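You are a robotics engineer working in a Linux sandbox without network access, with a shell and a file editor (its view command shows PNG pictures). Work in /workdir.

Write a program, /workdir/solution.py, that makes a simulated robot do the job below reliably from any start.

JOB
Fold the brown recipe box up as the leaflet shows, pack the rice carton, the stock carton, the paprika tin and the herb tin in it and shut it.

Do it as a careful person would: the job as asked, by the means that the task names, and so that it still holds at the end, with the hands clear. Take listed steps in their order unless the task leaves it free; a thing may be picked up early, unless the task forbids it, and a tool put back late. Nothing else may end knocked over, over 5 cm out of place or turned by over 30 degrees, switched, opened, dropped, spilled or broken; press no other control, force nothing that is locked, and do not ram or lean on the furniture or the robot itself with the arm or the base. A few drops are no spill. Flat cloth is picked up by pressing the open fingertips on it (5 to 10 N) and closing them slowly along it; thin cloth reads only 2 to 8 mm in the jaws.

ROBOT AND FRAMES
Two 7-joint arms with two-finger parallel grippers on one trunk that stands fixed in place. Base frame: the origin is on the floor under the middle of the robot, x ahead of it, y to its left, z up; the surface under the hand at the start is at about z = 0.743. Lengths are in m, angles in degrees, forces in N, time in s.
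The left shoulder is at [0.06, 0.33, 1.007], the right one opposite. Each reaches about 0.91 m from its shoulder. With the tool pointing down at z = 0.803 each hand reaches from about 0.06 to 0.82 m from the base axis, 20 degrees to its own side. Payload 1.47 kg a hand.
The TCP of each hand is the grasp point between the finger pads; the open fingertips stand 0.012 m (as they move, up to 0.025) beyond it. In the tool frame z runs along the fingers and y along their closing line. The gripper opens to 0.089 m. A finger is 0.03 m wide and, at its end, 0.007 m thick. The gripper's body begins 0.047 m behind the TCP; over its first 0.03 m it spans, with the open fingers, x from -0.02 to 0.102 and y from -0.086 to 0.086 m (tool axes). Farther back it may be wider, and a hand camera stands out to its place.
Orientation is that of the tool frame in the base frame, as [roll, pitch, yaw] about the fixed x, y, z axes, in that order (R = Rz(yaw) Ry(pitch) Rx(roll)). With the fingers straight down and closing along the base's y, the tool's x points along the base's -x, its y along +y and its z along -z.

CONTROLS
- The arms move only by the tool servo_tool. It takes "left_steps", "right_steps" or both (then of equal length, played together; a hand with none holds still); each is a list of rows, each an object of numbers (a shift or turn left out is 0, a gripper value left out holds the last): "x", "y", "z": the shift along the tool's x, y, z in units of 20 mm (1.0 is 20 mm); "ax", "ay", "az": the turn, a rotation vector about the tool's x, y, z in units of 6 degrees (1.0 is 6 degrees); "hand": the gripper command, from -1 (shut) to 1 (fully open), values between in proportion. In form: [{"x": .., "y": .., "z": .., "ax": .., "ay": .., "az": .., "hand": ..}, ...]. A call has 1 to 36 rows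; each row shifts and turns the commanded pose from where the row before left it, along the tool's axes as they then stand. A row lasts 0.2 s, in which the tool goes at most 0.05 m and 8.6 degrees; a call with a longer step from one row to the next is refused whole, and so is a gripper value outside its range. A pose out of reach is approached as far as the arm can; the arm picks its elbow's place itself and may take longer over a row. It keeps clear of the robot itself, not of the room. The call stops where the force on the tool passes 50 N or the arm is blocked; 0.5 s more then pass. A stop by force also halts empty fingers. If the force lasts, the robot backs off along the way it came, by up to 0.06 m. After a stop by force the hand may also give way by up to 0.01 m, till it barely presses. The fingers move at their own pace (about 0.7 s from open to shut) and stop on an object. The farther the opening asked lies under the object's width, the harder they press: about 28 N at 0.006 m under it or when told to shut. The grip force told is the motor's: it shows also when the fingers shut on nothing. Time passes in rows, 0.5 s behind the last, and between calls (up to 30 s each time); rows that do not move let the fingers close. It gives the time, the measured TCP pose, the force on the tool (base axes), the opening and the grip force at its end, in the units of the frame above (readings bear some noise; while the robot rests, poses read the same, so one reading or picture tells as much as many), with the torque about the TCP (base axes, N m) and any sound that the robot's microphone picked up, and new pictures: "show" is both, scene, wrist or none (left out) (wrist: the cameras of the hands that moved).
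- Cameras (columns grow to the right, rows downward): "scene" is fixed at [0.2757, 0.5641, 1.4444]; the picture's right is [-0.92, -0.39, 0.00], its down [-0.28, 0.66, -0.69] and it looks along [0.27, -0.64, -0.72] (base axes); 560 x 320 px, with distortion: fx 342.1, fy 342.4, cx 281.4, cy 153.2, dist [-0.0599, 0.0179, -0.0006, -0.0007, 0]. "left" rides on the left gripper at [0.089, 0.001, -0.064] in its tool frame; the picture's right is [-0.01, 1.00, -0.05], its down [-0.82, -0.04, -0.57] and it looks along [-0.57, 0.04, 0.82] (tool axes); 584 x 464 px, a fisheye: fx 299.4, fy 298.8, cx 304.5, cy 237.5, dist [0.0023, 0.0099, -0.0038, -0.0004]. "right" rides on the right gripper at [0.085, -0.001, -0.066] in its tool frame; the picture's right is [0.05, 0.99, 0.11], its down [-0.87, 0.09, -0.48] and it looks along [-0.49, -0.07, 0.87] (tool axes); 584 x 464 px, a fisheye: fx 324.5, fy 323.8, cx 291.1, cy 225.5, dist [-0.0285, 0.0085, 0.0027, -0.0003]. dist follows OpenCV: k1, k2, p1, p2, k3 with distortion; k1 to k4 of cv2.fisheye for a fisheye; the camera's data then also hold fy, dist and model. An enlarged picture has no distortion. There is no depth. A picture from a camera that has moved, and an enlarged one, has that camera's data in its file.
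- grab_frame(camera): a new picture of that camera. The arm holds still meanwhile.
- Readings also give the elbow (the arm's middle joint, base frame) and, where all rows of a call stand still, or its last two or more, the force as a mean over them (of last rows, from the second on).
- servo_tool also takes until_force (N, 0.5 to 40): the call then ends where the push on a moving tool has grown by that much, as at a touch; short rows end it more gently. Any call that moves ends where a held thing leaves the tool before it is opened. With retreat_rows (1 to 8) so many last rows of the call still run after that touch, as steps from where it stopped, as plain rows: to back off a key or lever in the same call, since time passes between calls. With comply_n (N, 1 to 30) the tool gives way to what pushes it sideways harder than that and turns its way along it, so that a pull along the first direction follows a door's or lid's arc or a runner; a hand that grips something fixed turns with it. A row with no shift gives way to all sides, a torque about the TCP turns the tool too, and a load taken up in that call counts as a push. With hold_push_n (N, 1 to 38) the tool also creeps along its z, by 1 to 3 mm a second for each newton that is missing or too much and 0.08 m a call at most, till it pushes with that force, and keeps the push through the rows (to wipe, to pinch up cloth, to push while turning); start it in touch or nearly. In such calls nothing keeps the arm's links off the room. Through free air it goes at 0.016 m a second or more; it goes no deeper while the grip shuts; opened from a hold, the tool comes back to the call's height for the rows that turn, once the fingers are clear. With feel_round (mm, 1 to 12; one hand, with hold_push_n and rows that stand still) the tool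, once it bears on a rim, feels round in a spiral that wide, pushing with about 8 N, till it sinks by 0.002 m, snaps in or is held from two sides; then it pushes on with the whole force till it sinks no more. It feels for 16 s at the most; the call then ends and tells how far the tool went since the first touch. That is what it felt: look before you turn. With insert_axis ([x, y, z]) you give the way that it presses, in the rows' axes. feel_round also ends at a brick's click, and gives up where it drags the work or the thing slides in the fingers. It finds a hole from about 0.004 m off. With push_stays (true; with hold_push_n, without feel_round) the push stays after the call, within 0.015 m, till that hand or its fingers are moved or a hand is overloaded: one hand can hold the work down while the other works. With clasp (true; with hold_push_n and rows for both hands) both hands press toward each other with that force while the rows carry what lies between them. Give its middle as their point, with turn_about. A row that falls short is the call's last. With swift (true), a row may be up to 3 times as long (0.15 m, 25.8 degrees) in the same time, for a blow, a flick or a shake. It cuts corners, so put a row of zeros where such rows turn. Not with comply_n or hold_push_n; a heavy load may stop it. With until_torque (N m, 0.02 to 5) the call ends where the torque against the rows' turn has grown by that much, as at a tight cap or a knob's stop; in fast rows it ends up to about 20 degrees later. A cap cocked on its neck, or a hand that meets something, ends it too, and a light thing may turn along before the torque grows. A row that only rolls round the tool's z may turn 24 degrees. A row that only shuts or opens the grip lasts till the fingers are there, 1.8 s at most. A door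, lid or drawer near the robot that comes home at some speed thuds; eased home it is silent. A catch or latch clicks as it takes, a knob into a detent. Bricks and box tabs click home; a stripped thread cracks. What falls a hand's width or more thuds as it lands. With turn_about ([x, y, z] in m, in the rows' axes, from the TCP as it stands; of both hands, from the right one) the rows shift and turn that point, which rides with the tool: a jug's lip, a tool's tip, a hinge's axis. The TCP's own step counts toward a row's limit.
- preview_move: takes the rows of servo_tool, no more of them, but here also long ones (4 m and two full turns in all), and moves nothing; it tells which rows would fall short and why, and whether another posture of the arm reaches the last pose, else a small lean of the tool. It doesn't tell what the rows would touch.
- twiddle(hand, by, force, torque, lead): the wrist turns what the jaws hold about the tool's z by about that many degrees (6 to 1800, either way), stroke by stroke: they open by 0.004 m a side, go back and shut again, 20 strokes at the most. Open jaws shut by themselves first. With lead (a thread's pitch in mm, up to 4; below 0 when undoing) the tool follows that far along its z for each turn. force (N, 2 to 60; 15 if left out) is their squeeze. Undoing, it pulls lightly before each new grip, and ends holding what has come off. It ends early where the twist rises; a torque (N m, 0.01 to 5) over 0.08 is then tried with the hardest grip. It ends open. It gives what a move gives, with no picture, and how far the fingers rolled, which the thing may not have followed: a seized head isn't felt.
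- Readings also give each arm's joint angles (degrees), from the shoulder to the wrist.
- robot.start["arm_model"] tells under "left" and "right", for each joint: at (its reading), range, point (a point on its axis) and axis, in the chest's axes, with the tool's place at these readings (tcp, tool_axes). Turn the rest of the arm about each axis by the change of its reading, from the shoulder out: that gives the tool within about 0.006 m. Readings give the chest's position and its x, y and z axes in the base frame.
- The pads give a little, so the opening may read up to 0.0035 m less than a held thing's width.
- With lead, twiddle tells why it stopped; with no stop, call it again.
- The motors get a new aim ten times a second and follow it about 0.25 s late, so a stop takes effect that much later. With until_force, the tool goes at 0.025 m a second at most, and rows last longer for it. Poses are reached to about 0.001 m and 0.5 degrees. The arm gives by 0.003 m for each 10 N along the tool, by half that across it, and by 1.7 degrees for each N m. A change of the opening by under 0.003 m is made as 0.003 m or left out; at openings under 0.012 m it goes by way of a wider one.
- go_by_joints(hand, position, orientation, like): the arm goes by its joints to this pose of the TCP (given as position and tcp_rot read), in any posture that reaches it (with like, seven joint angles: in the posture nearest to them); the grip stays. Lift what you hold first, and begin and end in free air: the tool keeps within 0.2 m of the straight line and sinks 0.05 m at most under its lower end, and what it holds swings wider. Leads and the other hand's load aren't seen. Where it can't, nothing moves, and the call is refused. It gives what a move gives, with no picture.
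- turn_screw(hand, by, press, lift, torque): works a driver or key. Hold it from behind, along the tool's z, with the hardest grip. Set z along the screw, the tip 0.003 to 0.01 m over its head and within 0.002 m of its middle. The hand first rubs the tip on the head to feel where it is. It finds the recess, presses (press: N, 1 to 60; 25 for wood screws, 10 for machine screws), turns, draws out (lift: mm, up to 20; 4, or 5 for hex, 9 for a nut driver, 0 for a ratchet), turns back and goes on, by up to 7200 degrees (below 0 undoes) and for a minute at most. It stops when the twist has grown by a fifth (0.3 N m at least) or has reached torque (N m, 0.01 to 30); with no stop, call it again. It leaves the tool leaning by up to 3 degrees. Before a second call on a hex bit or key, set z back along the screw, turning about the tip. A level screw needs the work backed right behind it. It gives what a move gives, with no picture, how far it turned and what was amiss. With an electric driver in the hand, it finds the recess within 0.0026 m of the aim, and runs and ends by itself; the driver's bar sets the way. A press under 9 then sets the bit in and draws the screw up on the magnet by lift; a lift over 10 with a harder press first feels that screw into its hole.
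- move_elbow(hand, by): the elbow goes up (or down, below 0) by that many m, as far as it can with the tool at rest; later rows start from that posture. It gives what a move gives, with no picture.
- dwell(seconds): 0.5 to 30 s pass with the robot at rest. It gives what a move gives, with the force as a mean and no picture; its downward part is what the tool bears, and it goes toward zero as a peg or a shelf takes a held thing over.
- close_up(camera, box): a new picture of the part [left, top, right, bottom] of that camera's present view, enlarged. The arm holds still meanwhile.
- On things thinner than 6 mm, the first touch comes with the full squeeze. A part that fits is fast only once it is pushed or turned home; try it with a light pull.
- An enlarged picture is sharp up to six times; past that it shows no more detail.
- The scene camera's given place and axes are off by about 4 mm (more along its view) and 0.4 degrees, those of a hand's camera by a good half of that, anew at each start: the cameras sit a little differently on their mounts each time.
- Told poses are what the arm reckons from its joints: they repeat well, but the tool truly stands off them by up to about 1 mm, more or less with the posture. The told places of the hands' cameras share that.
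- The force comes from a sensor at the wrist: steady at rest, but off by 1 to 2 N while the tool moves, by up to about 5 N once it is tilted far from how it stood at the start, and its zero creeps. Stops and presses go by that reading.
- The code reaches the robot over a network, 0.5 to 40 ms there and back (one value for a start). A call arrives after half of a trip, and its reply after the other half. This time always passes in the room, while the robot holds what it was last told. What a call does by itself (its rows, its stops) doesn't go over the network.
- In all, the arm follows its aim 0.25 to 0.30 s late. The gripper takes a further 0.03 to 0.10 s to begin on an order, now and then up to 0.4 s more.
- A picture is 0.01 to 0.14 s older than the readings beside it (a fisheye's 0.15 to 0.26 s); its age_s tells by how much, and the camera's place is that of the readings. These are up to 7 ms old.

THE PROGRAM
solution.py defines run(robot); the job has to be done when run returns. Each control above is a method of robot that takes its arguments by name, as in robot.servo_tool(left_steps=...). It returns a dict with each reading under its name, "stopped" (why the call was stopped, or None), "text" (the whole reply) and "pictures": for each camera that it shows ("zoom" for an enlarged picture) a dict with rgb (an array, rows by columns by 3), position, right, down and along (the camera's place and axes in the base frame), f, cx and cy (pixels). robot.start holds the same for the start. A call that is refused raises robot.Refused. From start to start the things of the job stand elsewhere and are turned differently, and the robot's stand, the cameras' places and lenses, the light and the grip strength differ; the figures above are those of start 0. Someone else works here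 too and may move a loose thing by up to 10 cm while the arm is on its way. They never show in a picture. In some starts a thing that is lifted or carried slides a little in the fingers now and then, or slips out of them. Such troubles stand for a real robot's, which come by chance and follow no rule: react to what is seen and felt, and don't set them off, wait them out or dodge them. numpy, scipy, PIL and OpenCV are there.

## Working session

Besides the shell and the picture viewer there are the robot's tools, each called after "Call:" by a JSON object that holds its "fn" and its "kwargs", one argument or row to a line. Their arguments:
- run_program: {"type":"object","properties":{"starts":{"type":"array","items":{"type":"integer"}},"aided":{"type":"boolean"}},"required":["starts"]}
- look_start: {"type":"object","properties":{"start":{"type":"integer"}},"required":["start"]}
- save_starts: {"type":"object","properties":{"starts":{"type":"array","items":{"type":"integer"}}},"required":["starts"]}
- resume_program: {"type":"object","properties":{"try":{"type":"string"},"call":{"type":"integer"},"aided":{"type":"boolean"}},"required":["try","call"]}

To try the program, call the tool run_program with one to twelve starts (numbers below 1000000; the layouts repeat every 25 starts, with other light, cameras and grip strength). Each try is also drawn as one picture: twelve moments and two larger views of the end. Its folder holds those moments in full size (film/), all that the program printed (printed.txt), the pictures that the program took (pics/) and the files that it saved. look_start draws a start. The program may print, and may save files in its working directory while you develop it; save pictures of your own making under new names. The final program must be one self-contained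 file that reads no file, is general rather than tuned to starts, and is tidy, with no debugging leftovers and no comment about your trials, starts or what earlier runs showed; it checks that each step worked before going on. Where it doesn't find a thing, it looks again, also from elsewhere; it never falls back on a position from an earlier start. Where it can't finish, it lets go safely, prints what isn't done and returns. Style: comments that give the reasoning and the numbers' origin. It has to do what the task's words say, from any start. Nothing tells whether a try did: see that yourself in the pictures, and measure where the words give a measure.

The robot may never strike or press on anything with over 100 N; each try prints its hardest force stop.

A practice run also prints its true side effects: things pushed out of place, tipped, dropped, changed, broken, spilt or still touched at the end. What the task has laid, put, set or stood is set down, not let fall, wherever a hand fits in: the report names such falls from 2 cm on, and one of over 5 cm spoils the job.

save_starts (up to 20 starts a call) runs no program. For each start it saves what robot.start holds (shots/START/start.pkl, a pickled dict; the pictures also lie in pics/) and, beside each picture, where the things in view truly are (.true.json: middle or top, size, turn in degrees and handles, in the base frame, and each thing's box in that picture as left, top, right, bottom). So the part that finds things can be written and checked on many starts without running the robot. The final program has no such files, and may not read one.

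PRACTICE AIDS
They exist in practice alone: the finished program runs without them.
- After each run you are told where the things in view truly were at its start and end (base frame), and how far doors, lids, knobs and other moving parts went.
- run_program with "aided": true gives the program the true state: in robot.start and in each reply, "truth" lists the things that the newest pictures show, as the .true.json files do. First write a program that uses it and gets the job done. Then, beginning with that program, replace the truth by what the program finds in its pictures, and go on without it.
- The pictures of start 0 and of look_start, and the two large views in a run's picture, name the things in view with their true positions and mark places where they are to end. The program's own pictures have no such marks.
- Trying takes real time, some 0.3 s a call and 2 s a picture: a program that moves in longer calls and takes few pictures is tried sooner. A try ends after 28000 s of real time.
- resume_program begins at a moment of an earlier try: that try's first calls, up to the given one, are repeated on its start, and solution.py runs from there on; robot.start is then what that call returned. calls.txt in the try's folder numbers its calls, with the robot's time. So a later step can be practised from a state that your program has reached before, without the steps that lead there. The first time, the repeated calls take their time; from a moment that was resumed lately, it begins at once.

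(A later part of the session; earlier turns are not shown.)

Call:
{"fn": "run_program", "kwargs": {
  "starts": [330,331,332,333,334,335,336,337,338,339,340,347]
}}

```text
start 330: the program ran to its end; ended at 881 s after 436 calls; force stops 0; side effects: none; picture: runs/092_start330/film.png
truly, at the start (base frame, m): brown recipe box middle [0.492, 0.041, 0.751], turned -71.0 degrees; rice carton middle [0.46, 0.352, 0.765], turned -86.0 degrees; brown recipe box inside top [0.496, 0.043, 0.752], turned -71.0 degrees; stock carton middle [0.439, -0.187, 0.763], turned -104.0 degrees; paprika tin middle [0.621, 0.356, 0.763], turned -42.0 degrees; herb tin middle [0.667, -0.185, 0.763], turned -99.0 degrees; brown recipe box left wall top middle [0.434, 0.206, 0.751], turned to 0.0 degrees (shut 90.0, open 0.0); brown recipe box left outer wall middle [0.446, 0.171, 0.751], turned to 0.0 degrees (shut 90.0, open 0.0); brown recipe box left inner wall middle [0.422, 0.24, 0.751], turned to 0.0 degrees (shut 90.0, open 0.0); brown recipe box left front ear middle [0.355, 0.132, 0.751], turned to -0.0 degrees (shut 90.0, open 0.0); brown recipe box right front ear middle [0.442, -0.115, 0.751], turned to -0.0 degrees (shut 90.0, open 0.0); brown recipe box left back ear middle [0.542, 0.197, 0.751], turned to 0.0 degrees (shut 90.0, open 0.0); brown recipe box right outer wall middle [0.537, -0.089, 0.751], turned to 0.0 degrees (shut 90.0, open 0.0); brown recipe box right wall top middle [0.549, -0.123, 0.751], turned to 0.0 degrees (shut 90.0, open 0.0); brown recipe box right inner wall middle [0.561, -0.158, 0.751], turned to 0.0 degrees (shut 90.0, open 0.0); brown recipe box front wall middle [0.398, 0.008, 0.751], turned to 0.0 degrees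 (shut 90.0, open 0.0)
truly, at the end (base frame, m): brown recipe box left wall top middle [0.469, 0.145, 0.818], turned to 94.0 degrees (shut 90.0, open 0.0); brown recipe box right wall top middle [0.493, -0.055, 0.818], turned to 93.4 degrees (shut 90.0, open 0.0); brown recipe box left lid wing middle [0.471, 0.134, 0.79], turned to 95.4 degrees (shut 90.0, open 0.0); brown recipe box right lid wing middle [0.492, -0.046, 0.79], turned to 92.4 degrees (shut 90.0, open 0.0); brown recipe box left outer wall middle [0.469, 0.148, 0.785], turned to 89.6 degrees (shut 90.0, open 0.0); brown recipe box left inner wall middle [0.47, 0.141, 0.784], turned to 85.3 degrees (shut 90.0, open 0.0); brown recipe box right outer wall middle [0.494, -0.058, 0.785], turned to 89.6 degrees (shut 90.0, open 0.0); brown recipe box right inner wall middle [0.493, -0.051, 0.785], turned to 86.0 degrees (shut 90.0, open 0.0); brown recipe box lid middle [0.482, 0.045, 0.816], turned to 91.5 degrees (shut 90.0, open 0.0); brown recipe box front wall middle [0.415, 0.037, 0.784], turned to 89.5 degrees (shut 90.0, open 0.0); brown recipe box tuck flap middle [0.418, 0.037, 0.783], turned to 88.1 degrees (shut 90.0, open 0.0); brown recipe box back wall middle [0.547, 0.053, 0.785], turned to 90.6 degrees (shut 90.0, open 0.0)
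truly, parts that move: brown recipe box left wall top turns from 90 (shut) to 0 (open) degrees: 0 at the start, 0 to 98.5 on the way, 94 at the end; brown recipe box left outer wall turns from 90 (shut) to 0 (open) degrees: 0 at the start, 0 to 90.4 on the way, 89.6 at the end; brown recipe box left inner wall turns from 90 (shut) to 0 (open) degrees: 0 at the start, 0 to 99.6 on the way, 85.3 at the end; brown recipe box left front ear turns from 90 (shut) to 0 (open) degrees: -0 at the start, -0 to 165.5 on the way, 89.6 at the end; brown recipe box right front ear turns from 90 (shut) to 0 (open) degrees: -0 at the start, -0 to 164.4 on the way, 89.6 at the end; brown recipe box left back ear turns from 90 (shut) to 0 (open) degrees: 0 at the start, 0 to 147.3 on the way, 89.6 at the end; brown recipe box right outer wall turns from 90 (shut) to 0 (open) degrees: 0 at the start, 0 to 90.4 on the way, 89.6 at the end; brown recipe box right wall top turns from 90 (shut) to 0 (open) degrees: 0 at the start, 0 to 98.5 on the way, 93.4 at the end
The box is folded, packed and shut.

start 331: the program ran to its end; ended at 853 s after 440 calls; force stops 0; side effects: none; picture: runs/092_start331/film.png
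truly, at the start (base frame, m): brown recipe box middle [0.555, -0.023, 0.733], turned -116.0 degrees; rice carton middle [0.737, 0.234, 0.747], turned 158.0 degrees; brown recipe box inside top [0.559, -0.025, 0.735], turned -116.0 degrees; stock carton middle [0.579, 0.295, 0.744], turned 93.0 degrees; paprika tin middle [0.529, -0.29, 0.747], turned -61.0 degrees; herb tin middle [0.69, -0.331, 0.747], turned -103.0 degrees; brown recipe box right inner wall middle [0.471, -0.2, 0.733], turned to 0.0 degrees (shut 90.0, open 0.0); brown recipe box right wall top middle [0.485, -0.171, 0.733], turned to 0.0 degrees (shut 90.0, open 0.0); brown recipe box left front ear middle [0.519, 0.138, 0.733], turned to -0.0 degrees (shut 90.0, open 0.0); brown recipe box right back ear middle [0.591, -0.184, 0.733], turned to 0.0 degrees (shut 90.0, open 0.0); brown recipe box right outer wall middle [0.499, -0.141, 0.733], turned to 0.0 degrees (shut 90.0, open 0.0); brown recipe box left inner wall middle [0.639, 0.154, 0.733], turned to 0.0 degrees (shut 90.0, open 0.0); brown recipe box left wall top middle [0.625, 0.124, 0.733], turned to 0.0 degrees (shut 90.0, open 0.0); brown recipe box right lid wing middle [0.693, -0.212, 0.733], turned to 0.0 degrees (shut 90.0, open 0.0); brown recipe box left outer wall middle [0.611, 0.095, 0.733], turned to 0.0 degrees (shut 90.0, open 0.0); brown recipe box right front ear middle [0.407, -0.097, 0.733], turned to -0.0 degrees (shut 90.0, open 0.0)
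truly, at the end (base frame, m): brown recipe box left wall top middle [0.504, 0.068, 0.792], turned to 94.0 degrees (shut 90.0, open 0.0); brown recipe box right wall top middle [0.495, -0.128, 0.792], turned to 92.5 degrees (shut 90.0, open 0.0); brown recipe box left lid wing middle [0.504, 0.058, 0.768], turned to 92.3 degrees (shut 90.0, open 0.0); brown recipe box right lid wing middle [0.495, -0.119, 0.768], turned to 91.8 degrees (shut 90.0, open 0.0); brown recipe box left outer wall middle [0.504, 0.071, 0.763], turned to 89.6 degrees (shut 90.0, open 0.0); brown recipe box right outer wall middle [0.494, -0.131, 0.763], turned to 89.5 degrees (shut 90.0, open 0.0); brown recipe box left inner wall middle [0.504, 0.064, 0.763], turned to 85.3 degrees (shut 90.0, open 0.0); brown recipe box right inner wall middle [0.495, -0.124, 0.763], turned to 86.8 degrees (shut 90.0, open 0.0); brown recipe box front wall middle [0.426, -0.026, 0.762], turned to 89.5 degrees (shut 90.0, open 0.0); brown recipe box tuck flap middle [0.429, -0.027, 0.761], turned to 88.0 degrees (shut 90.0, open 0.0); brown recipe box lid middle [0.501, -0.03, 0.79], turned to 91.5 degrees (shut 90.0, open 0.0); brown recipe box back wall middle [0.572, -0.034, 0.763], turned to 90.4 degrees (shut 90.0, open 0.0)
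truly, parts that move: brown recipe box right inner wall turns from 90 (shut) to 0 (open) degrees: 0 at the start, 0 to 109 on the way, 86.8 at the end; brown recipe box right wall top turns from 90 (shut) to 0 (open) degrees: 0 at the start, 0 to 98.1 on the way, 92.5 at the end; brown recipe box left front ear turns from 90 (shut) to 0 (open) degrees: -0 at the start, -0 to 163.6 on the way, 89.6 at the end; brown recipe box right back ear turns from 90 (shut) to 0 (open) degrees: 0 at the start, -0.3 to 146.4 on the way, 89.6 at the end; brown recipe box right outer wall turns from 90 (shut) to 0 (open) degrees: 0 at the start, -0.2 to 90.4 on the way, 89.5 at the end; brown recipe box left inner wall turns from 90 (shut) to 0 (open) degrees: 0 at the start, 0 to 108.6 on the way, 85.3 at the end; brown recipe box left wall top turns from 90 (shut) to 0 (open) degrees: 0 at the start, 0 to 98.3 on the way, 94 at the end; brown recipe box right lid wing turns from 90 (shut) to 0 (open) degrees: 0 at the start, -1.2 to 171.9 on the way, 91.8 at the end
The box is folded, packed and shut.

start 332: the program ran to its end; ended at 791 s after 408 calls; force stops 0; side effects: none; picture: runs/092_start332/film.png
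truly, at the start (base frame, m): brown recipe box middle [0.527, 0.099, 0.732], turned -118.0 degrees; rice carton middle [0.429, 0.391, 0.745], turned -95.0 degrees; brown recipe box inside top [0.531, 0.097, 0.733], turned -118.0 degrees; stock carton middle [0.498, -0.238, 0.744], turned -122.0 degrees; paprika tin middle [0.624, 0.346, 0.746], turned -76.0 degrees; herb tin middle [0.674, -0.194, 0.746], turned -113.0 degrees; brown recipe box left front ear middle [0.501, 0.262, 0.732], turned to -0.0 degrees (shut 90.0, open 0.0); brown recipe box front wall middle [0.438, 0.145, 0.732], turned to 0.0 degrees (shut 90.0, open 0.0); brown recipe box left outer wall middle [0.59, 0.218, 0.732], turned to 0.0 degrees (shut 90.0, open 0.0); brown recipe box right inner wall middle [0.434, -0.08, 0.732], turned to 0.0 degrees (shut 90.0, open 0.0); brown recipe box left wall top middle [0.605, 0.248, 0.732], turned to 0.0 degrees (shut 90.0, open 0.0); brown recipe box right wall top middle [0.449, -0.051, 0.732], turned to 0.0 degrees (shut 90.0, open 0.0); brown recipe box left inner wall middle [0.621, 0.278, 0.732], turned to 0.0 degrees (shut 90.0, open 0.0); brown recipe box right outer wall middle [0.464, -0.021, 0.732], turned to 0.0 degrees (shut 90.0, open 0.0); brown recipe box right back ear middle [0.553, -0.065, 0.732], turned to 0.0 degrees (shut 90.0, open 0.0); brown recipe box right front ear middle [0.378, 0.027, 0.732], turned to -0.0 degrees (shut 90.0, open 0.0)
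truly, at the end (base frame, m): brown recipe box right wall top middle [0.495, -0.063, 0.792], turned to 91.9 degrees (shut 90.0, open 0.0); brown recipe box left wall top middle [0.476, 0.139, 0.792], turned to 93.5 degrees (shut 90.0, open 0.0); brown recipe box right lid wing middle [0.495, -0.055, 0.768], turned to 90.7 degrees (shut 90.0, open 0.0); brown recipe box left lid wing middle [0.477, 0.13, 0.768], turned to 92.7 degrees (shut 90.0, open 0.0); brown recipe box right outer wall middle [0.496, -0.067, 0.762], turned to 89.6 degrees (shut 90.0, open 0.0); brown recipe box right inner wall middle [0.495, -0.059, 0.762], turned to 87.4 degrees (shut 90.0, open 0.0); brown recipe box left outer wall middle [0.476, 0.142, 0.762], turned to 89.6 degrees (shut 90.0, open 0.0); brown recipe box left inner wall middle [0.477, 0.135, 0.762], turned to 85.8 degrees (shut 90.0, open 0.0); brown recipe box lid middle [0.487, 0.038, 0.79], turned to 91.5 degrees (shut 90.0, open 0.0); brown recipe box front wall middle [0.416, 0.031, 0.762], turned to 89.3 degrees (shut 90.0, open 0.0); brown recipe box tuck flap middle [0.419, 0.032, 0.761], turned to 88.0 degrees (shut 90.0, open 0.0); brown recipe box back wall middle [0.555, 0.045, 0.762], turned to 90.4 degrees (shut 90.0, open 0.0)
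truly, parts that move: brown recipe box left front ear turns from 90 (shut) to 0 (open) degrees: -0 at the start, -0 to 165.7 on the way, 89.6 at the end; brown recipe box front wall turns from 90 (shut) to 0 (open) degrees: 0 at the start, -4.8 to 127.4 on the way, 89.3 at the end; brown recipe box left outer wall turns from 90 (shut) to 0 (open) degrees: 0 at the start, -0.1 to 90.4 on the way, 89.6 at the end; brown recipe box right inner wall turns from 90 (shut) to 0 (open) degrees: 0 at the start, 0 to 109.4 on the way, 87.4 at the end; brown recipe box left wall top turns from 90 (shut) to 0 (open) degrees: 0 at the start, 0 to 98.2 on the way, 93.5 at the end; brown recipe box right wall top turns from 90 (shut) to 0 (open) degrees: 0 at the start, 0 to 98.4 on the way, 91.9 at the end; brown recipe box left inner wall turns from 90 (shut) to 0 (open) degrees: 0 at the start, 0 to 109.2 on the way, 85.8 at the end; brown recipe box right outer wall turns from 90 (shut) to 0 (open) degrees: 0 at the start, 0 to 90.4 on the way, 89.6 at the end
The box is folded, packed and shut.

start 333: the program ran to its end; ended at 864 s after 439 calls; force stops 0; side effects: none; picture: runs/092_start333/film.png
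truly, at the start (base frame, m): brown recipe box middle [0.587, -0.031, 0.745], turned -58.0 degrees; rice carton middle [0.538, -0.268, 0.757], turned 98.0 degrees; brown recipe box inside top [0.591, -0.029, 0.746], turned -58.0 degrees; stock carton middle [0.568, 0.329, 0.756], turned 96.0 degrees; paprika tin middle [0.77, -0.277, 0.759], turned -96.0 degrees; herb tin middle [0.721, 0.26, 0.759], turned -110.0 degrees; brown recipe box left inner wall middle [0.481, 0.138, 0.745], turned to 0.0 degrees (shut 90.0, open 0.0); brown recipe box left wall top middle [0.498, 0.111, 0.745], turned to 0.0 degrees (shut 90.0, open 0.0); brown recipe box left outer wall middle [0.515, 0.084, 0.745], turned to 0.0 degrees (shut 90.0, open 0.0); brown recipe box left back ear middle [0.596, 0.132, 0.745], turned to 0.0 degrees (shut 90.0, open 0.0); brown recipe box left front ear middle [0.436, 0.032, 0.745], turned to -0.0 degrees (shut 90.0, open 0.0); brown recipe box left lid wing middle [0.686, 0.169, 0.745], turned to 0.0 degrees (shut 90.0, open 0.0); brown recipe box front wall middle [0.507, -0.082, 0.745], turned to 0.0 degrees (shut 90.0, open 0.0); brown recipe box right front ear middle [0.579, -0.195, 0.745], turned to -0.0 degrees (shut 90.0, open 0.0); brown recipe box back wall middle [0.668, 0.02, 0.745], turned to -0.0 degrees (shut 90.0, open 0.0); brown recipe box lid middle [0.748, 0.069, 0.745], turned to 0.0 degrees (shut 90.0, open 0.0)
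truly, at the end (base frame, m): brown recipe box left wall top middle [0.515, 0.128, 0.802], turned to 92.8 degrees (shut 90.0, open 0.0); brown recipe box right wall top middle [0.506, -0.081, 0.802], turned to 91.8 degrees (shut 90.0, open 0.0); brown recipe box left lid wing middle [0.515, 0.12, 0.779], turned to 90.9 degrees (shut 90.0, open 0.0); brown recipe box right lid wing middle [0.507, -0.072, 0.779], turned to 91.7 degrees (shut 90.0, open 0.0); brown recipe box left outer wall middle [0.515, 0.131, 0.774], turned to 89.5 degrees (shut 90.0, open 0.0); brown recipe box left inner wall middle [0.514, 0.124, 0.774], turned to 86.5 degrees (shut 90.0, open 0.0); brown recipe box right outer wall middle [0.506, -0.084, 0.774], turned to 89.5 degrees (shut 90.0, open 0.0); brown recipe box right inner wall middle [0.507, -0.077, 0.774], turned to 87.5 degrees (shut 90.0, open 0.0); brown recipe box front wall middle [0.444, 0.026, 0.773], turned to 89.3 degrees (shut 90.0, open 0.0); brown recipe box lid middle [0.511, 0.024, 0.8], turned to 91.5 degrees (shut 90.0, open 0.0); brown recipe box tuck flap middle [0.447, 0.026, 0.772], turned to 88.0 degrees (shut 90.0, open 0.0); brown recipe box back wall middle [0.577, 0.021, 0.774], turned to 90.6 degrees (shut 90.0, open 0.0)
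truly, parts that move: brown recipe box left inner wall turns from 90 (shut) to 0 (open) degrees: 0 at the start, 0 to 109.4 on the way, 86.5 at the end; brown recipe box left wall top turns from 90 (shut) to 0 (open) degrees: 0 at the start, 0 to 98.6 on the way, 92.8 at the end; brown recipe box left outer wall turns from 90 (shut) to 0 (open) degrees: 0 at the start, 0 to 90.5 on the way, 89.5 at the end; brown recipe box left back ear turns from 90 (shut) to 0 (open) degrees: 0 at the start, 0 to 148.5 on the way, 89.6 at the end; brown recipe box left front ear turns from 90 (shut) to 0 (open) degrees: -0 at the start, -0 to 168.1 on the way, 89.6 at the end; brown recipe box left lid wing turns from 90 (shut) to 0 (open) degrees: 0 at the start, 0 to 169.2 on the way, 90.9 at the end; brown recipe box front wall turns from 90 (shut) to 0 (open) degrees: 0 at the start, -4.3 to 126.1 on the way, 89.3 at the end; brown recipe box right front ear turns from 90 (shut) to 0 (open) degrees: -0 at the start, -0 to 165 on the way, 89.6 at the end
The box is folded, packed and shut.

start 334: the program ran to its end; ended at 849 s after 427 calls; force stops 0; side effects: none; picture: runs/092_start334/film.png
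truly, at the start (base frame, m): brown recipe box middle [0.55, -0.055, 0.74], turned -100.0 degrees; rice carton middle [0.606, 0.207, 0.754], turned -107.0 degrees; brown recipe box inside top [0.554, -0.055, 0.742], turned -100.0 degrees; stock carton middle [0.714, -0.392, 0.752], turned 128.0 degrees; paprika tin middle [0.53, -0.419, 0.753], turned -84.0 degrees; herb tin middle [0.792, 0.104, 0.753], turned -112.0 degrees; brown recipe box left front ear middle [0.473, 0.086, 0.74], turned to -0.0 degrees (shut 90.0, open 0.0); brown recipe box left wall top middle [0.578, 0.11, 0.74], turned to 0.0 degrees (shut 90.0, open 0.0); brown recipe box right inner wall middle [0.516, -0.254, 0.74], turned to 0.0 degrees (shut 90.0, open 0.0); brown recipe box left outer wall middle [0.572, 0.075, 0.74], turned to 0.0 degrees (shut 90.0, open 0.0); brown recipe box left inner wall middle [0.584, 0.145, 0.74], turned to 0.0 degrees (shut 90.0, open 0.0); brown recipe box right wall top middle [0.522, -0.219, 0.74], turned to 0.0 degrees (shut 90.0, open 0.0); brown recipe box front wall middle [0.45, -0.037, 0.74], turned to 0.0 degrees (shut 90.0, open 0.0); brown recipe box right front ear middle [0.43, -0.161, 0.74], turned to -0.0 degrees (shut 90.0, open 0.0); brown recipe box right outer wall middle [0.528, -0.184, 0.74], turned to 0.0 degrees (shut 90.0, open 0.0); brown recipe box left back ear middle [0.67, 0.052, 0.74], turned to 0.0 degrees (shut 90.0, open 0.0)
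truly, at the end (base frame, m): brown recipe box right wall top middle [0.52, -0.139, 0.806], turned to 92.3 degrees (shut 90.0, open 0.0); brown recipe box left wall top middle [0.54, 0.05, 0.806], turned to 93.4 degrees (shut 90.0, open 0.0); brown recipe box right lid wing middle [0.522, -0.128, 0.779], turned to 95.8 degrees (shut 90.0, open 0.0); brown recipe box left lid wing middle [0.539, 0.041, 0.779], turned to 93.4 degrees (shut 90.0, open 0.0); brown recipe box right outer wall middle [0.52, -0.142, 0.773], turned to 89.6 degrees (shut 90.0, open 0.0); brown recipe box left outer wall middle [0.54, 0.054, 0.773], turned to 89.6 degrees (shut 90.0, open 0.0); brown recipe box right inner wall middle [0.521, -0.135, 0.773], turned to 87.1 degrees (shut 90.0, open 0.0); brown recipe box left inner wall middle [0.539, 0.047, 0.773], turned to 86.0 degrees (shut 90.0, open 0.0); brown recipe box lid middle [0.531, -0.044, 0.803], turned to 91.5 degrees (shut 90.0, open 0.0); brown recipe box front wall middle [0.461, -0.037, 0.773], turned to 89.4 degrees (shut 90.0, open 0.0); brown recipe box tuck flap middle [0.465, -0.037, 0.772], turned to 88.1 degrees (shut 90.0, open 0.0); brown recipe box back wall middle [0.598, -0.051, 0.773], turned to 90.5 degrees (shut 90.0, open 0.0)
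truly, parts that move: brown recipe box left front ear turns from 90 (shut) to 0 (open) degrees: -0 at the start, -0 to 164.2 on the way, 89.6 at the end; brown recipe box left wall top turns from 90 (shut) to 0 (open) degrees: 0 at the start, 0 to 98.3 on the way, 93.4 at the end; brown recipe box right inner wall turns from 90 (shut) to 0 (open) degrees: 0 at the start, 0 to 108.6 on the way, 87.1 at the end; brown recipe box left outer wall turns from 90 (shut) to 0 (open) degrees: 0 at the start, 0 to 90.4 on the way, 89.6 at the end; brown recipe box left inner wall turns from 90 (shut) to 0 (open) degrees: 0 at the start, 0 to 108.5 on the way, 86 at the end; brown recipe box right wall top turns from 90 (shut) to 0 (open) degrees: 0 at the start, 0 to 98.5 on the way, 92.3 at the end; brown recipe box front wall turns from 90 (shut) to 0 (open) degrees: 0 at the start, -5.2 to 126.5 on the way, 89.4 at the end; brown recipe box right front ear turns from 90 (shut) to 0 (open) degrees: -0 at the start, -0 to 164.5 on the way, 89.6 at the end
The box is folded, packed and shut.

start 335: the program ran to its end; ended at 882 s after 433 calls; force stops 0; side effects: none; picture: runs/092_start335/film.png
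truly, at the start (base frame, m): brown recipe box middle [0.531, 0.069, 0.745], turned -86.0 degrees; rice carton middle [0.547, 0.368, 0.76], turned -101.0 degrees; brown recipe box inside top [0.535, 0.069, 0.747], turned -86.0 degrees; stock carton middle [0.545, -0.247, 0.758], turned -93.0 degrees; paprika tin middle [0.702, 0.362, 0.759], turned -104.0 degrees; herb tin middle [0.736, -0.183, 0.759], turned -104.0 degrees; brown recipe box right front ear middle [0.438, -0.079, 0.745], turned to -0.0 degrees (shut 90.0, open 0.0); brown recipe box right wall top middle [0.545, -0.111, 0.745], turned to 0.0 degrees (shut 90.0, open 0.0); brown recipe box right inner wall middle [0.547, -0.146, 0.745], turned to 0.0 degrees (shut 90.0, open 0.0); brown recipe box right outer wall middle [0.542, -0.075, 0.745], turned to 0.0 degrees (shut 90.0, open 0.0); brown recipe box left inner wall middle [0.514, 0.283, 0.745], turned to 0.0 degrees (shut 90.0, open 0.0); brown recipe box left wall top middle [0.517, 0.248, 0.745], turned to 0.0 degrees (shut 90.0, open 0.0); brown recipe box left front ear middle [0.416, 0.2, 0.745], turned to -0.0 degrees (shut 90.0, open 0.0); brown recipe box left outer wall middle [0.52, 0.212, 0.745], turned to 0.0 degrees (shut 90.0, open 0.0); brown recipe box front wall middle [0.426, 0.06, 0.745], turned to 0.0 degrees (shut 90.0, open 0.0); brown recipe box right back ear middle [0.645, -0.063, 0.745], turned to 0.0 degrees (shut 90.0, open 0.0)
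truly, at the end (base frame, m): brown recipe box right wall top middle [0.516, -0.07, 0.811], turned to 91.9 degrees (shut 90.0, open 0.0); brown recipe box left wall top middle [0.5, 0.145, 0.811], turned to 94.1 degrees (shut 90.0, open 0.0); brown recipe box right lid wing middle [0.515, -0.059, 0.784], turned to 94.5 degrees (shut 90.0, open 0.0); brown recipe box left lid wing middle [0.501, 0.135, 0.784], turned to 93.8 degrees (shut 90.0, open 0.0); brown recipe box right outer wall middle [0.516, -0.073, 0.778], turned to 89.6 degrees (shut 90.0, open 0.0); brown recipe box right inner wall middle [0.516, -0.066, 0.779], turned to 87.5 degrees (shut 90.0, open 0.0); brown recipe box left outer wall middle [0.5, 0.148, 0.778], turned to 89.6 degrees (shut 90.0, open 0.0); brown recipe box left inner wall middle [0.5, 0.141, 0.778], turned to 85.3 degrees (shut 90.0, open 0.0); brown recipe box lid middle [0.509, 0.038, 0.809], turned to 91.4 degrees (shut 90.0, open 0.0); brown recipe box front wall middle [0.435, 0.032, 0.778], turned to 89.4 degrees (shut 90.0, open 0.0); brown recipe box tuck flap middle [0.439, 0.032, 0.777], turned to 88.1 degrees (shut 90.0, open 0.0); brown recipe box back wall middle [0.58, 0.043, 0.778], turned to 90.4 degrees (shut 90.0, open 0.0)
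truly, parts that move: brown recipe box right front ear turns from 90 (shut) to 0 (open) degrees: -0 at the start, -0 to 162.3 on the way, 89.6 at the end; brown recipe box right wall top turns from 90 (shut) to 0 (open) degrees: 0 at the start, 0 to 98.4 on the way, 91.9 at the end; brown recipe box right inner wall turns from 90 (shut) to 0 (open) degrees: 0 at the start, 0 to 108.8 on the way, 87.5 at the end; brown recipe box right outer wall turns from 90 (shut) to 0 (open) degrees: 0 at the start, -0.1 to 90.4 on the way, 89.6 at the end; brown recipe box left inner wall turns from 90 (shut) to 0 (open) degrees: 0 at the start, 0 to 103.7 on the way, 85.3 at the end; brown recipe box left wall top turns from 90 (shut) to 0 (open) degrees: 0 at the start, 0 to 98.2 on the way, 94.1 at the end; brown recipe box left front ear turns from 90 (shut) to 0 (open) degrees: -0 at the start, -0 to 162.7 on the way, 89.6 at the end; brown recipe box left outer wall turns from 90 (shut) to 0 (open) degrees: 0 at the start, 0 to 90.4 on the way, 89.6 at the end
The box is folded, packed and shut.

start 336: the program ran to its end; ended at 840 s after 422 calls; force stops 0; side effects: none; picture: runs/092_start336/film.png
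truly, at the start (base frame, m): brown recipe box middle [0.524, 0.016, 0.734], turned -93.0 degrees; rice carton middle [0.585, 0.325, 0.748], turned -95.0 degrees; brown recipe box inside top [0.528, 0.016, 0.736], turned -93.0 degrees; stock carton middle [0.486, -0.289, 0.746], turned -99.0 degrees; paprika tin middle [0.685, -0.207, 0.747], turned -81.0 degrees; herb tin middle [0.741, 0.231, 0.747], turned -119.0 degrees; brown recipe box right inner wall middle [0.511, -0.2, 0.734], turned to 0.0 degrees (shut 90.0, open 0.0); brown recipe box right wall top middle [0.513, -0.164, 0.734], turned to 0.0 degrees (shut 90.0, open 0.0); brown recipe box right back ear middle [0.62, -0.129, 0.734], turned to 0.0 degrees (shut 90.0, open 0.0); brown recipe box right outer wall middle [0.515, -0.127, 0.734], turned to 0.0 degrees (shut 90.0, open 0.0); brown recipe box left front ear middle [0.427, 0.161, 0.734], turned to -0.0 degrees (shut 90.0, open 0.0); brown recipe box right lid wing middle [0.73, -0.12, 0.734], turned to 0.0 degrees (shut 90.0, open 0.0); brown recipe box left wall top middle [0.535, 0.196, 0.734], turned to 0.0 degrees (shut 90.0, open 0.0); brown recipe box left inner wall middle [0.537, 0.232, 0.734], turned to 0.0 degrees (shut 90.0, open 0.0); brown recipe box right front ear middle [0.41, -0.116, 0.734], turned to 0.0 degrees (shut 90.0, open 0.0); brown recipe box left outer wall middle [0.532, 0.159, 0.734], turned to 0.0 degrees (shut 90.0, open 0.0)
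truly, at the end (base frame, m): brown recipe box left wall top middle [0.504, 0.105, 0.801], turned to 93.8 degrees (shut 90.0, open 0.0); brown recipe box right wall top middle [0.504, -0.108, 0.801], turned to 92.2 degrees (shut 90.0, open 0.0); brown recipe box left lid wing middle [0.504, 0.096, 0.773], turned to 92.9 degrees (shut 90.0, open 0.0); brown recipe box right lid wing middle [0.504, -0.097, 0.773], turned to 94.6 degrees (shut 90.0, open 0.0); brown recipe box left outer wall middle [0.504, 0.109, 0.768], turned to 89.6 degrees (shut 90.0, open 0.0); brown recipe box right outer wall middle [0.504, -0.111, 0.768], turned to 89.6 degrees (shut 90.0, open 0.0); brown recipe box left inner wall middle [0.504, 0.101, 0.768], turned to 85.6 degrees (shut 90.0, open 0.0); brown recipe box right inner wall middle [0.504, -0.104, 0.768], turned to 87.1 degrees (shut 90.0, open 0.0); brown recipe box lid middle [0.505, -0.001, 0.799], turned to 91.5 degrees (shut 90.0, open 0.0); brown recipe box front wall middle [0.43, -0.001, 0.767], turned to 89.6 degrees (shut 90.0, open 0.0); brown recipe box tuck flap middle [0.434, -0.001, 0.766], turned to 88.1 degrees (shut 90.0, open 0.0); brown recipe box back wall middle [0.577, -0.001, 0.768], turned to 90.4 degrees (shut 90.0, open 0.0)
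truly, parts that move: brown recipe box right inner wall turns from 90 (shut) to 0 (open) degrees: 0 at the start, 0 to 108.8 on the way, 87.1 at the end; brown recipe box right wall top turns from 90 (shut) to 0 (open) degrees: 0 at the start, 0 to 98.1 on the way, 92.2 at the end; brown recipe box right back ear turns from 90 (shut) to 0 (open) degrees: 0 at the start, 0 to 144.5 on the way, 89.6 at the end; brown recipe box right outer wall turns from 90 (shut) to 0 (open) degrees: 0 at the start, -0.2 to 90.4 on the way, 89.6 at the end; brown recipe box left front ear turns from 90 (shut) to 0 (open) degrees: -0 at the start, -0 to 162.2 on the way, 89.6 at the end; brown recipe box right lid wing turns from 90 (shut) to 0 (open) degrees: 0 at the start, -1.9 to 169.3 on the way, 94.6 at the end; brown recipe box left wall top turns from 90 (shut) to 0 (open) degrees: 0 at the start, 0 to 98.6 on the way, 93.8 at the end; brown recipe box left inner wall turns from 90 (shut) to 0 (open) degrees: 0 at the start, 0 to 108.8 on the way, 85.6 at the end
The box is folded, packed and shut.

start 337: the program ran to its end; ended at 857 s after 451 calls; force stops 0; side effects: none; picture: runs/092_start337/film.png
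truly, at the start (base frame, m): brown recipe box middle [0.565, 0.113, 0.739], turned 179.0 degrees; rice carton middle [0.49, 0.329, 0.753], turned -106.0 degrees; brown recipe box inside top [0.565, 0.109, 0.741], turned 179.0 degrees; stock carton middle [0.689, -0.267, 0.752], turned -142.0 degrees; paprika tin middle [0.432, -0.278, 0.752], turned -108.0 degrees; herb tin middle [0.66, 0.269, 0.752], turned -114.0 degrees; brown recipe box right lid wing middle [0.443, -0.088, 0.739], turned to 0.0 degrees (shut 90.0, open 0.0); brown recipe box lid middle [0.561, -0.089, 0.739], turned to 0.0 degrees (shut 90.0, open 0.0); brown recipe box right front ear middle [0.428, 0.216, 0.739], turned to -0.0 degrees (shut 90.0, open 0.0); brown recipe box tuck flap middle [0.559, -0.185, 0.739], turned to 0.0 degrees (shut 90.0, open 0.0); brown recipe box front wall middle [0.566, 0.215, 0.739], turned to 0.0 degrees (shut 90.0, open 0.0); brown recipe box back wall middle [0.563, 0.011, 0.739], turned to -0.0 degrees (shut 90.0, open 0.0); brown recipe box right back ear middle [0.425, 0.015, 0.739], turned to 0.0 degrees (shut 90.0, open 0.0); brown recipe box right outer wall middle [0.427, 0.116, 0.739], turned to -0.0 degrees (shut 90.0, open 0.0); brown recipe box right wall top middle [0.395, 0.116, 0.739], turned to 0.0 degrees (shut 90.0, open 0.0); brown recipe box left lid wing middle [0.68, -0.092, 0.739], turned to 0.0 degrees (shut 90.0, open 0.0)
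truly, at the end (base frame, m): brown recipe box right wall top middle [0.48, -0.083, 0.796], turned to 92.4 degrees (shut 90.0, open 0.0); brown recipe box left wall top middle [0.504, 0.127, 0.796], turned to 93.9 degrees (shut 90.0, open 0.0); brown recipe box right lid wing middle [0.481, -0.073, 0.773], turned to 94.3 degrees (shut 90.0, open 0.0); brown recipe box left lid wing middle [0.503, 0.118, 0.773], turned to 91.6 degrees (shut 90.0, open 0.0); brown recipe box right outer wall middle [0.48, -0.086, 0.768], turned to 89.5 degrees (shut 90.0, open 0.0); brown recipe box right inner wall middle [0.48, -0.079, 0.768], turned to 86.9 degrees (shut 90.0, open 0.0); brown recipe box left outer wall middle [0.504, 0.13, 0.768], turned to 89.5 degrees (shut 90.0, open 0.0); brown recipe box left inner wall middle [0.503, 0.123, 0.768], turned to 85.4 degrees (shut 90.0, open 0.0); brown recipe box front wall middle [0.419, 0.03, 0.768], turned to 89.3 degrees (shut 90.0, open 0.0); brown recipe box tuck flap middle [0.422, 0.03, 0.767], turned to 88.1 degrees (shut 90.0, open 0.0); brown recipe box lid middle [0.493, 0.022, 0.794], turned to 91.4 degrees (shut 90.0, open 0.0); brown recipe box back wall middle [0.564, 0.014, 0.768], turned to 90.4 degrees (shut 90.0, open 0.0)
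truly, parts that move: brown recipe box right lid wing turns from 90 (shut) to 0 (open) degrees: 0 at the start, -1.8 to 168.8 on the way, 94.3 at the end; brown recipe box lid turns from 90 (shut) to 0 (open) degrees: 0 at the start, -1.5 to 91.4 on the way, 91.4 at the end; brown recipe box right front ear turns from 90 (shut) to 0 (open) degrees: -0 at the start, -0 to 165.9 on the way, 89.6 at the end; brown recipe box tuck flap turns from 90 (shut) to 0 (open) degrees: 0 at the start, -0.1 to 104.7 on the way, 88.1 at the end; brown recipe box front wall turns from 90 (shut) to 0 (open) degrees: 0 at the start, -5 to 123.8 on the way, 89.3 at the end; brown recipe box back wall turns from 90 (shut) to 0 (open) degrees: -0 at the start, -1 to 132.5 on the way, 90.4 at the end; brown recipe box right back ear turns from 90 (shut) to 0 (open) degrees: 0 at the start, 0 to 144.7 on the way, 89.6 at the end; brown recipe box right outer wall turns from 90 (shut) to 0 (open) degrees: -0 at the start, -0.1 to 90.5 on the way, 89.5 at the end
The box is folded, packed and shut.

start 338: the program ran to its end; ended at 787 s after 406 calls; force stops 0; side effects: none; picture: runs/092_start338/film.png
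truly, at the start (base frame, m): brown recipe box middle [0.5, 0.071, 0.746], turned -85.0 degrees; rice carton middle [0.554, -0.21, 0.758], turned -102.0 degrees; brown recipe box inside top [0.505, 0.071, 0.747], turned -85.0 degrees; stock carton middle [0.421, 0.398, 0.756], turned -101.0 degrees; paprika tin middle [0.663, 0.35, 0.758], turned -82.0 degrees; herb tin middle [0.679, -0.154, 0.758], turned -81.0 degrees; brown recipe box left wall top middle [0.486, 0.246, 0.746], turned to 0.0 degrees (shut 90.0, open 0.0); brown recipe box left inner wall middle [0.483, 0.28, 0.746], turned to 0.0 degrees (shut 90.0, open 0.0); brown recipe box left outer wall middle [0.489, 0.212, 0.746], turned to 0.0 degrees (shut 90.0, open 0.0); brown recipe box right front ear middle [0.413, -0.075, 0.746], turned to -0.0 degrees (shut 90.0, open 0.0); brown recipe box right outer wall middle [0.512, -0.07, 0.746], turned to 0.0 degrees (shut 90.0, open 0.0); brown recipe box right wall top middle [0.515, -0.104, 0.746], turned to 0.0 degrees (shut 90.0, open 0.0); brown recipe box left front ear middle [0.39, 0.2, 0.746], turned to -0.0 degrees (shut 90.0, open 0.0); brown recipe box right inner wall middle [0.518, -0.138, 0.746], turned to 0.0 degrees (shut 90.0, open 0.0); brown recipe box left back ear middle [0.588, 0.216, 0.746], turned to 0.0 degrees (shut 90.0, open 0.0); brown recipe box front wall middle [0.4, 0.063, 0.746], turned to 0.0 degrees (shut 90.0, open 0.0)
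truly, at the end (base frame, m): brown recipe box left wall top middle [0.477, 0.148, 0.807], turned to 93.4 degrees (shut 90.0, open 0.0); brown recipe box right wall top middle [0.498, -0.064, 0.808], turned to 92.2 degrees (shut 90.0, open 0.0); brown recipe box left lid wing middle [0.478, 0.14, 0.782], turned to 90.3 degrees (shut 90.0, open 0.0); brown recipe box right lid wing middle [0.498, -0.056, 0.782], turned to 91.5 degrees (shut 90.0, open 0.0); brown recipe box left outer wall middle [0.477, 0.151, 0.777], turned to 89.6 degrees (shut 90.0, open 0.0); brown recipe box right outer wall middle [0.499, -0.068, 0.777], turned to 89.6 degrees (shut 90.0, open 0.0); brown recipe box left inner wall middle [0.478, 0.144, 0.777], turned to 85.9 degrees (shut 90.0, open 0.0); brown recipe box right inner wall middle [0.498, -0.061, 0.777], turned to 87.1 degrees (shut 90.0, open 0.0); brown recipe box lid middle [0.489, 0.042, 0.805], turned to 91.5 degrees (shut 90.0, open 0.0); brown recipe box front wall middle [0.418, 0.035, 0.776], turned to 89.4 degrees (shut 90.0, open 0.0); brown recipe box tuck flap middle [0.421, 0.035, 0.775], turned to 88.0 degrees (shut 90.0, open 0.0); brown recipe box back wall middle [0.557, 0.049, 0.777], turned to 90.5 degrees (shut 90.0, open 0.0)
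truly, parts that move: brown recipe box left wall top turns from 90 (shut) to 0 (open) degrees: 0 at the start, 0 to 98.4 on the way, 93.4 at the end; brown recipe box left inner wall turns from 90 (shut) to 0 (open) degrees: 0 at the start, 0 to 109.9 on the way, 85.9 at the end; brown recipe box left outer wall turns from 90 (shut) to 0 (open) degrees: 0 at the start, -0.1 to 90.4 on the way, 89.6 at the end; brown recipe box right front ear turns from 90 (shut) to 0 (open) degrees: -0 at the start, -0 to 163.6 on the way, 89.6 at the end; brown recipe box right outer wall turns from 90 (shut) to 0 (open) degrees: 0 at the start, 0 to 90.4 on the way, 89.6 at the end; brown recipe box right wall top turns from 90 (shut) to 0 (open) degrees: 0 at the start, 0 to 98.4 on the way, 92.2 at the end; brown recipe box left front ear turns from 90 (shut) to 0 (open) degrees: -0 at the start, -0 to 164.3 on the way, 89.6 at the end; brown recipe box right inner wall turns from 90 (shut) to 0 (open) degrees: 0 at the start, 0 to 107.7 on the way, 87.1 at the end
The box is folded, packed and shut.

start 339: the program ran to its end; ended at 841 s after 423 calls; force stops 0; side effects: none; picture: runs/092_start339/film.png
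truly, at the start (base frame, m): brown recipe box middle [0.514, -0.025, 0.743], turned -67.0 degrees; rice carton middle [0.526, 0.333, 0.757], turned -97.0 degrees; brown recipe box inside top [0.518, -0.023, 0.745], turned -67.0 degrees; stock carton middle [0.481, -0.29, 0.755], turned -104.0 degrees; paprika tin middle [0.726, -0.27, 0.755], turned -106.0 degrees; herb tin middle [0.707, 0.247, 0.755], turned -124.0 degrees; brown recipe box right front ear middle [0.475, -0.19, 0.743], turned to -0.0 degrees (shut 90.0, open 0.0); brown recipe box right outer wall middle [0.569, -0.157, 0.743], turned to 0.0 degrees (shut 90.0, open 0.0); brown recipe box right wall top middle [0.582, -0.189, 0.743], turned to 0.0 degrees (shut 90.0, open 0.0); brown recipe box right inner wall middle [0.596, -0.222, 0.743], turned to 0.0 degrees (shut 90.0, open 0.0); brown recipe box front wall middle [0.422, -0.063, 0.743], turned to 0.0 degrees (shut 90.0, open 0.0); brown recipe box right back ear middle [0.659, -0.114, 0.743], turned to 0.0 degrees (shut 90.0, open 0.0); brown recipe box left wall top middle [0.446, 0.14, 0.743], turned to 0.0 degrees (shut 90.0, open 0.0); brown recipe box left inner wall middle [0.433, 0.173, 0.743], turned to 0.0 degrees (shut 90.0, open 0.0); brown recipe box left outer wall middle [0.459, 0.108, 0.743], turned to 0.0 degrees (shut 90.0, open 0.0); brown recipe box left front ear middle [0.37, 0.065, 0.743], turned to -0.0 degrees (shut 90.0, open 0.0)
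truly, at the end (base frame, m): brown recipe box left wall top middle [0.5, 0.112, 0.807], turned to 93.2 degrees (shut 90.0, open 0.0); brown recipe box right wall top middle [0.487, -0.103, 0.807], turned to 92.0 degrees (shut 90.0, open 0.0); brown recipe box right lid wing middle [0.488, -0.094, 0.781], turned to 91.9 degrees (shut 90.0, open 0.0); brown recipe box left lid wing middle [0.499, 0.103, 0.781], turned to 91.2 degrees (shut 90.0, open 0.0); brown recipe box left outer wall middle [0.5, 0.115, 0.775], turned to 89.6 degrees (shut 90.0, open 0.0); brown recipe box right outer wall middle [0.487, -0.106, 0.775], turned to 89.6 degrees (shut 90.0, open 0.0); brown recipe box right inner wall middle [0.487, -0.099, 0.775], turned to 87.4 degrees (shut 90.0, open 0.0); brown recipe box left inner wall middle [0.499, 0.108, 0.775], turned to 86.1 degrees (shut 90.0, open 0.0); brown recipe box lid middle [0.494, 0.004, 0.805], turned to 91.5 degrees (shut 90.0, open 0.0); brown recipe box front wall middle [0.425, 0.008, 0.775], turned to 89.3 degrees (shut 90.0, open 0.0); brown recipe box tuck flap middle [0.428, 0.008, 0.774], turned to 88.1 degrees (shut 90.0, open 0.0); brown recipe box back wall middle [0.561, 0.0, 0.775], turned to 90.5 degrees (shut 90.0, open 0.0)
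truly, parts that move: brown recipe box right front ear turns from 90 (shut) to 0 (open) degrees: -0 at the start, -0 to 164.9 on the way, 89.6 at the end; brown recipe box right outer wall turns from 90 (shut) to 0 (open) degrees: 0 at the start, 0 to 90.4 on the way, 89.6 at the end; brown recipe box right wall top turns from 90 (shut) to 0 (open) degrees: 0 at the start, 0 to 97.1 on the way, 92 at the end; brown recipe box right inner wall turns from 90 (shut) to 0 (open) degrees: 0 at the start, 0 to 108.7 on the way, 87.4 at the end; brown recipe box front wall turns from 90 (shut) to 0 (open) degrees: 0 at the start, -4.6 to 127.2 on the way, 89.3 at the end; brown recipe box right back ear turns from 90 (shut) to 0 (open) degrees: 0 at the start, -0.1 to 145.6 on the way, 89.6 at the end; brown recipe box left wall top turns from 90 (shut) to 0 (open) degrees: 0 at the start, 0 to 98.4 on the way, 93.2 at the end; brown recipe box left inner wall turns from 90 (shut) to 0 (open) degrees: 0 at the start, 0 to 108.6 on the way, 86.1 at the end
The box is folded, packed and shut.

start 340: the program ran to its end; ended at 945 s after 473 calls; force stops 0; side effects: none; picture: runs/092_start340/film.png
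truly, at the start (base frame, m): brown recipe box middle [0.523, -0.069, 0.736], turned -113.0 degrees; rice carton middle [0.441, 0.246, 0.751], turned -85.0 degrees; brown recipe box inside top [0.527, -0.07, 0.738], turned -113.0 degrees; stock carton middle [0.509, -0.348, 0.748], turned -84.0 degrees; paprika tin middle [0.645, 0.244, 0.75], turned -62.0 degrees; herb tin middle [0.721, -0.285, 0.75], turned -75.0 degrees; brown recipe box left front ear middle [0.49, 0.095, 0.736], turned to -0.0 degrees (shut 90.0, open 0.0); brown recipe box right wall top middle [0.453, -0.235, 0.736], turned to 0.0 degrees (shut 90.0, open 0.0); brown recipe box right inner wall middle [0.439, -0.267, 0.736], turned to 0.0 degrees (shut 90.0, open 0.0); brown recipe box right outer wall middle [0.467, -0.203, 0.736], turned to 0.0 degrees (shut 90.0, open 0.0); brown recipe box right front ear middle [0.383, -0.16, 0.736], turned to -0.0 degrees (shut 90.0, open 0.0); brown recipe box left outer wall middle [0.58, 0.065, 0.736], turned to 0.0 degrees (shut 90.0, open 0.0); brown recipe box left wall top middle [0.593, 0.097, 0.736], turned to 0.0 degrees (shut 90.0, open 0.0); brown recipe box left inner wall middle [0.607, 0.129, 0.736], turned to 0.0 degrees (shut 90.0, open 0.0); brown recipe box right back ear middle [0.556, -0.233, 0.736], turned to 0.0 degrees (shut 90.0, open 0.0); brown recipe box front wall middle [0.436, -0.032, 0.736], turned to 0.0 degrees (shut 90.0, open 0.0)
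truly, at the end (base frame, m): brown recipe box left wall top middle [0.485, 0.078, 0.8], turned to 92.9 degrees (shut 90.0, open 0.0); brown recipe box right wall top middle [0.504, -0.141, 0.8], turned to 92.4 degrees (shut 90.0, open 0.0); brown recipe box left lid wing middle [0.486, 0.069, 0.774], turned to 93.5 degrees (shut 90.0, open 0.0); brown recipe box right lid wing middle [0.504, -0.132, 0.774], turned to 92.2 degrees (shut 90.0, open 0.0); brown recipe box left outer wall middle [0.485, 0.081, 0.768], turned to 89.6 degrees (shut 90.0, open 0.0); brown recipe box right outer wall middle [0.505, -0.144, 0.768], turned to 89.6 degrees (shut 90.0, open 0.0); brown recipe box left inner wall middle [0.485, 0.074, 0.768], turned to 86.4 degrees (shut 90.0, open 0.0); brown recipe box right inner wall middle [0.504, -0.137, 0.768], turned to 87.0 degrees (shut 90.0, open 0.0); brown recipe box lid middle [0.496, -0.031, 0.798], turned to 91.5 degrees (shut 90.0, open 0.0); brown recipe box front wall middle [0.432, -0.037, 0.768], turned to 89.3 degrees (shut 90.0, open 0.0); brown recipe box tuck flap middle [0.435, -0.037, 0.767], turned to 88.1 degrees (shut 90.0, open 0.0); brown recipe box back wall middle [0.557, -0.026, 0.768], turned to 90.7 degrees (shut 90.0, open 0.0)
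truly, parts that move: brown recipe box left front ear turns from 90 (shut) to 0 (open) degrees: -0 at the start, -0 to 168.3 on the way, 89.6 at the end; brown recipe box right wall top turns from 90 (shut) to 0 (open) degrees: 0 at the start, 0 to 98.9 on the way, 92.4 at the end; brown recipe box right inner wall turns from 90 (shut) to 0 (open) degrees: 0 at the start, 0 to 106.9 on the way, 87 at the end; brown recipe box right outer wall turns from 90 (shut) to 0 (open) degrees: 0 at the start, 0 to 90.4 on the way, 89.6 at the end; brown recipe box right front ear turns from 90 (shut) to 0 (open) degrees: -0 at the start, -0 to 166.4 on the way, 89.6 at the end; brown recipe box left outer wall turns from 90 (shut) to 0 (open) degrees: 0 at the start, 0 to 90.4 on the way, 89.6 at the end; brown recipe box left wall top turns from 90 (shut) to 0 (open) degrees: 0 at the start, 0 to 98.4 on the way, 92.9 at the end; brown recipe box left inner wall turns from 90 (shut) to 0 (open) degrees: 0 at the start, 0 to 108.2 on the way, 86.4 at the end
The box is folded, packed and shut.

start 347: the program ran to its end; ended at 822 s after 425 calls; force stops 0; side effects: none; picture: runs/092_start347/film.png
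truly, at the start (base frame, m): brown recipe box middle [0.467, 0.114, 0.734], turned -78.0 degrees; rice carton middle [0.654, -0.221, 0.746], turned 26.0 degrees; brown recipe box inside top [0.471, 0.115, 0.735], turned -78.0 degrees; stock carton middle [0.436, 0.387, 0.746], turned -66.0 degrees; paprika tin middle [0.632, 0.351, 0.747], turned -96.0 degrees; herb tin middle [0.428, -0.238, 0.747], turned -128.0 degrees; brown recipe box right inner wall middle [0.51, -0.082, 0.734], turned to 0.0 degrees (shut 90.0, open 0.0); brown recipe box right wall top middle [0.503, -0.05, 0.734], turned to 0.0 degrees (shut 90.0, open 0.0); brown recipe box right front ear middle [0.402, -0.035, 0.734], turned to -0.0 degrees (shut 90.0, open 0.0); brown recipe box left outer wall middle [0.438, 0.246, 0.734], turned to 0.0 degrees (shut 90.0, open 0.0); brown recipe box left wall top middle [0.431, 0.279, 0.734], turned to 0.0 degrees (shut 90.0, open 0.0); brown recipe box left front ear middle [0.345, 0.223, 0.734], turned to -0.0 degrees (shut 90.0, open 0.0); brown recipe box left inner wall middle [0.424, 0.311, 0.734], turned to 0.0 degrees (shut 90.0, open 0.0); brown recipe box right outer wall middle [0.496, -0.018, 0.734], turned to 0.0 degrees (shut 90.0, open 0.0); brown recipe box left back ear middle [0.532, 0.264, 0.734], turned to 0.0 degrees (shut 90.0, open 0.0); brown recipe box front wall middle [0.373, 0.094, 0.734], turned to 0.0 degrees (shut 90.0, open 0.0)
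truly, at the end (base frame, m): brown recipe box left wall top middle [0.487, 0.143, 0.793], turned to 93.2 degrees (shut 90.0, open 0.0); brown recipe box right wall top middle [0.497, -0.061, 0.793], turned to 91.7 degrees (shut 90.0, open 0.0); brown recipe box left lid wing middle [0.487, 0.134, 0.769], turned to 94.3 degrees (shut 90.0, open 0.0); brown recipe box right lid wing middle [0.497, -0.051, 0.769], turned to 94.7 degrees (shut 90.0, open 0.0); brown recipe box left outer wall middle [0.486, 0.147, 0.764], turned to 89.6 degrees (shut 90.0, open 0.0); brown recipe box left inner wall middle [0.487, 0.14, 0.763], turned to 86.1 degrees (shut 90.0, open 0.0); brown recipe box right outer wall middle [0.497, -0.064, 0.764], turned to 89.5 degrees (shut 90.0, open 0.0); brown recipe box right inner wall middle [0.497, -0.057, 0.764], turned to 87.7 degrees (shut 90.0, open 0.0); brown recipe box front wall middle [0.425, 0.038, 0.763], turned to 89.3 degrees (shut 90.0, open 0.0); brown recipe box lid middle [0.493, 0.041, 0.791], turned to 91.4 degrees (shut 90.0, open 0.0); brown recipe box tuck flap middle [0.428, 0.038, 0.762], turned to 88.1 degrees (shut 90.0, open 0.0); brown recipe box back wall middle [0.558, 0.045, 0.764], turned to 90.6 degrees (shut 90.0, open 0.0)
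truly, parts that move: brown recipe box right inner wall turns from 90 (shut) to 0 (open) degrees: 0 at the start, 0 to 106.9 on the way, 87.7 at the end; brown recipe box right wall top turns from 90 (shut) to 0 (open) degrees: 0 at the start, 0 to 98.4 on the way, 91.7 at the end; brown recipe box right front ear turns from 90 (shut) to 0 (open) degrees: -0 at the start, -0 to 166.9 on the way, 89.6 at the end; brown recipe box left outer wall turns from 90 (shut) to 0 (open) degrees: 0 at the start, 0 to 90.4 on the way, 89.6 at the end; brown recipe box left wall top turns from 90 (shut) to 0 (open) degrees: 0 at the start, 0 to 98.3 on the way, 93.2 at the end; brown recipe box left front ear turns from 90 (shut) to 0 (open) degrees: -0 at the start, -0 to 165.5 on the way, 89.6 at the end; brown recipe box left inner wall turns from 90 (shut) to 0 (open) degrees: 0 at the start, 0 to 110.3 on the way, 86.1 at the end; brown recipe box right outer wall turns from 90 (shut) to 0 (open) degrees: 0 at the start, 0 to 90.4 on the way, 89.5 at the end
The box is folded, packed and shut.
```

```bash
cd /workdir && cp solution.py bak/solution_092.py && cmp solution.py runs/092_start330/solution.py && python - <<'EOF'
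import cv2,glob,re,numpy as np
I=[]
for d in sorted(glob.glob('runs/092_*')):
    F=sorted(glob.glob(d+'/pics/*.png'))
    I.append(cv2.putText(cv2.resize(cv2.imread(F[-9])[40:330,80:510],(320,216)),d[-3:],(5,20),0,.7,(0,255,255),2))
    s=''.join('G' if 'grab' in l else '.' for l in open(d+'/calls.txt'))
    print(d[-3:],''.join(str(len(g)) for g in re.findall('G+',s)))
cv2.imwrite('/tmp/m092.png',np.vstack([np.hstack(I[i:i+4]) for i in (0,4,8)]))
EOF
```

```text
330 22222112222212122121211112222112111111111112222
331 2222212222122222121221212111111211111111112222
332 2222212222212122121211111111111112222
333 2222211222221212222121211111111111112222
334 22222112222121221212111111111111112222
335 2222211222221212222121211111111111112222
336 22222112222121222121211111111111112222
337 222221112222222212122121211111111111112222
338 2222212222212122121211111111111112222
339 22222112222212122121211111111111112222
340 222221222211122222121221212111112111111111211112222
347 222221222221212212121111111111222211112222
```

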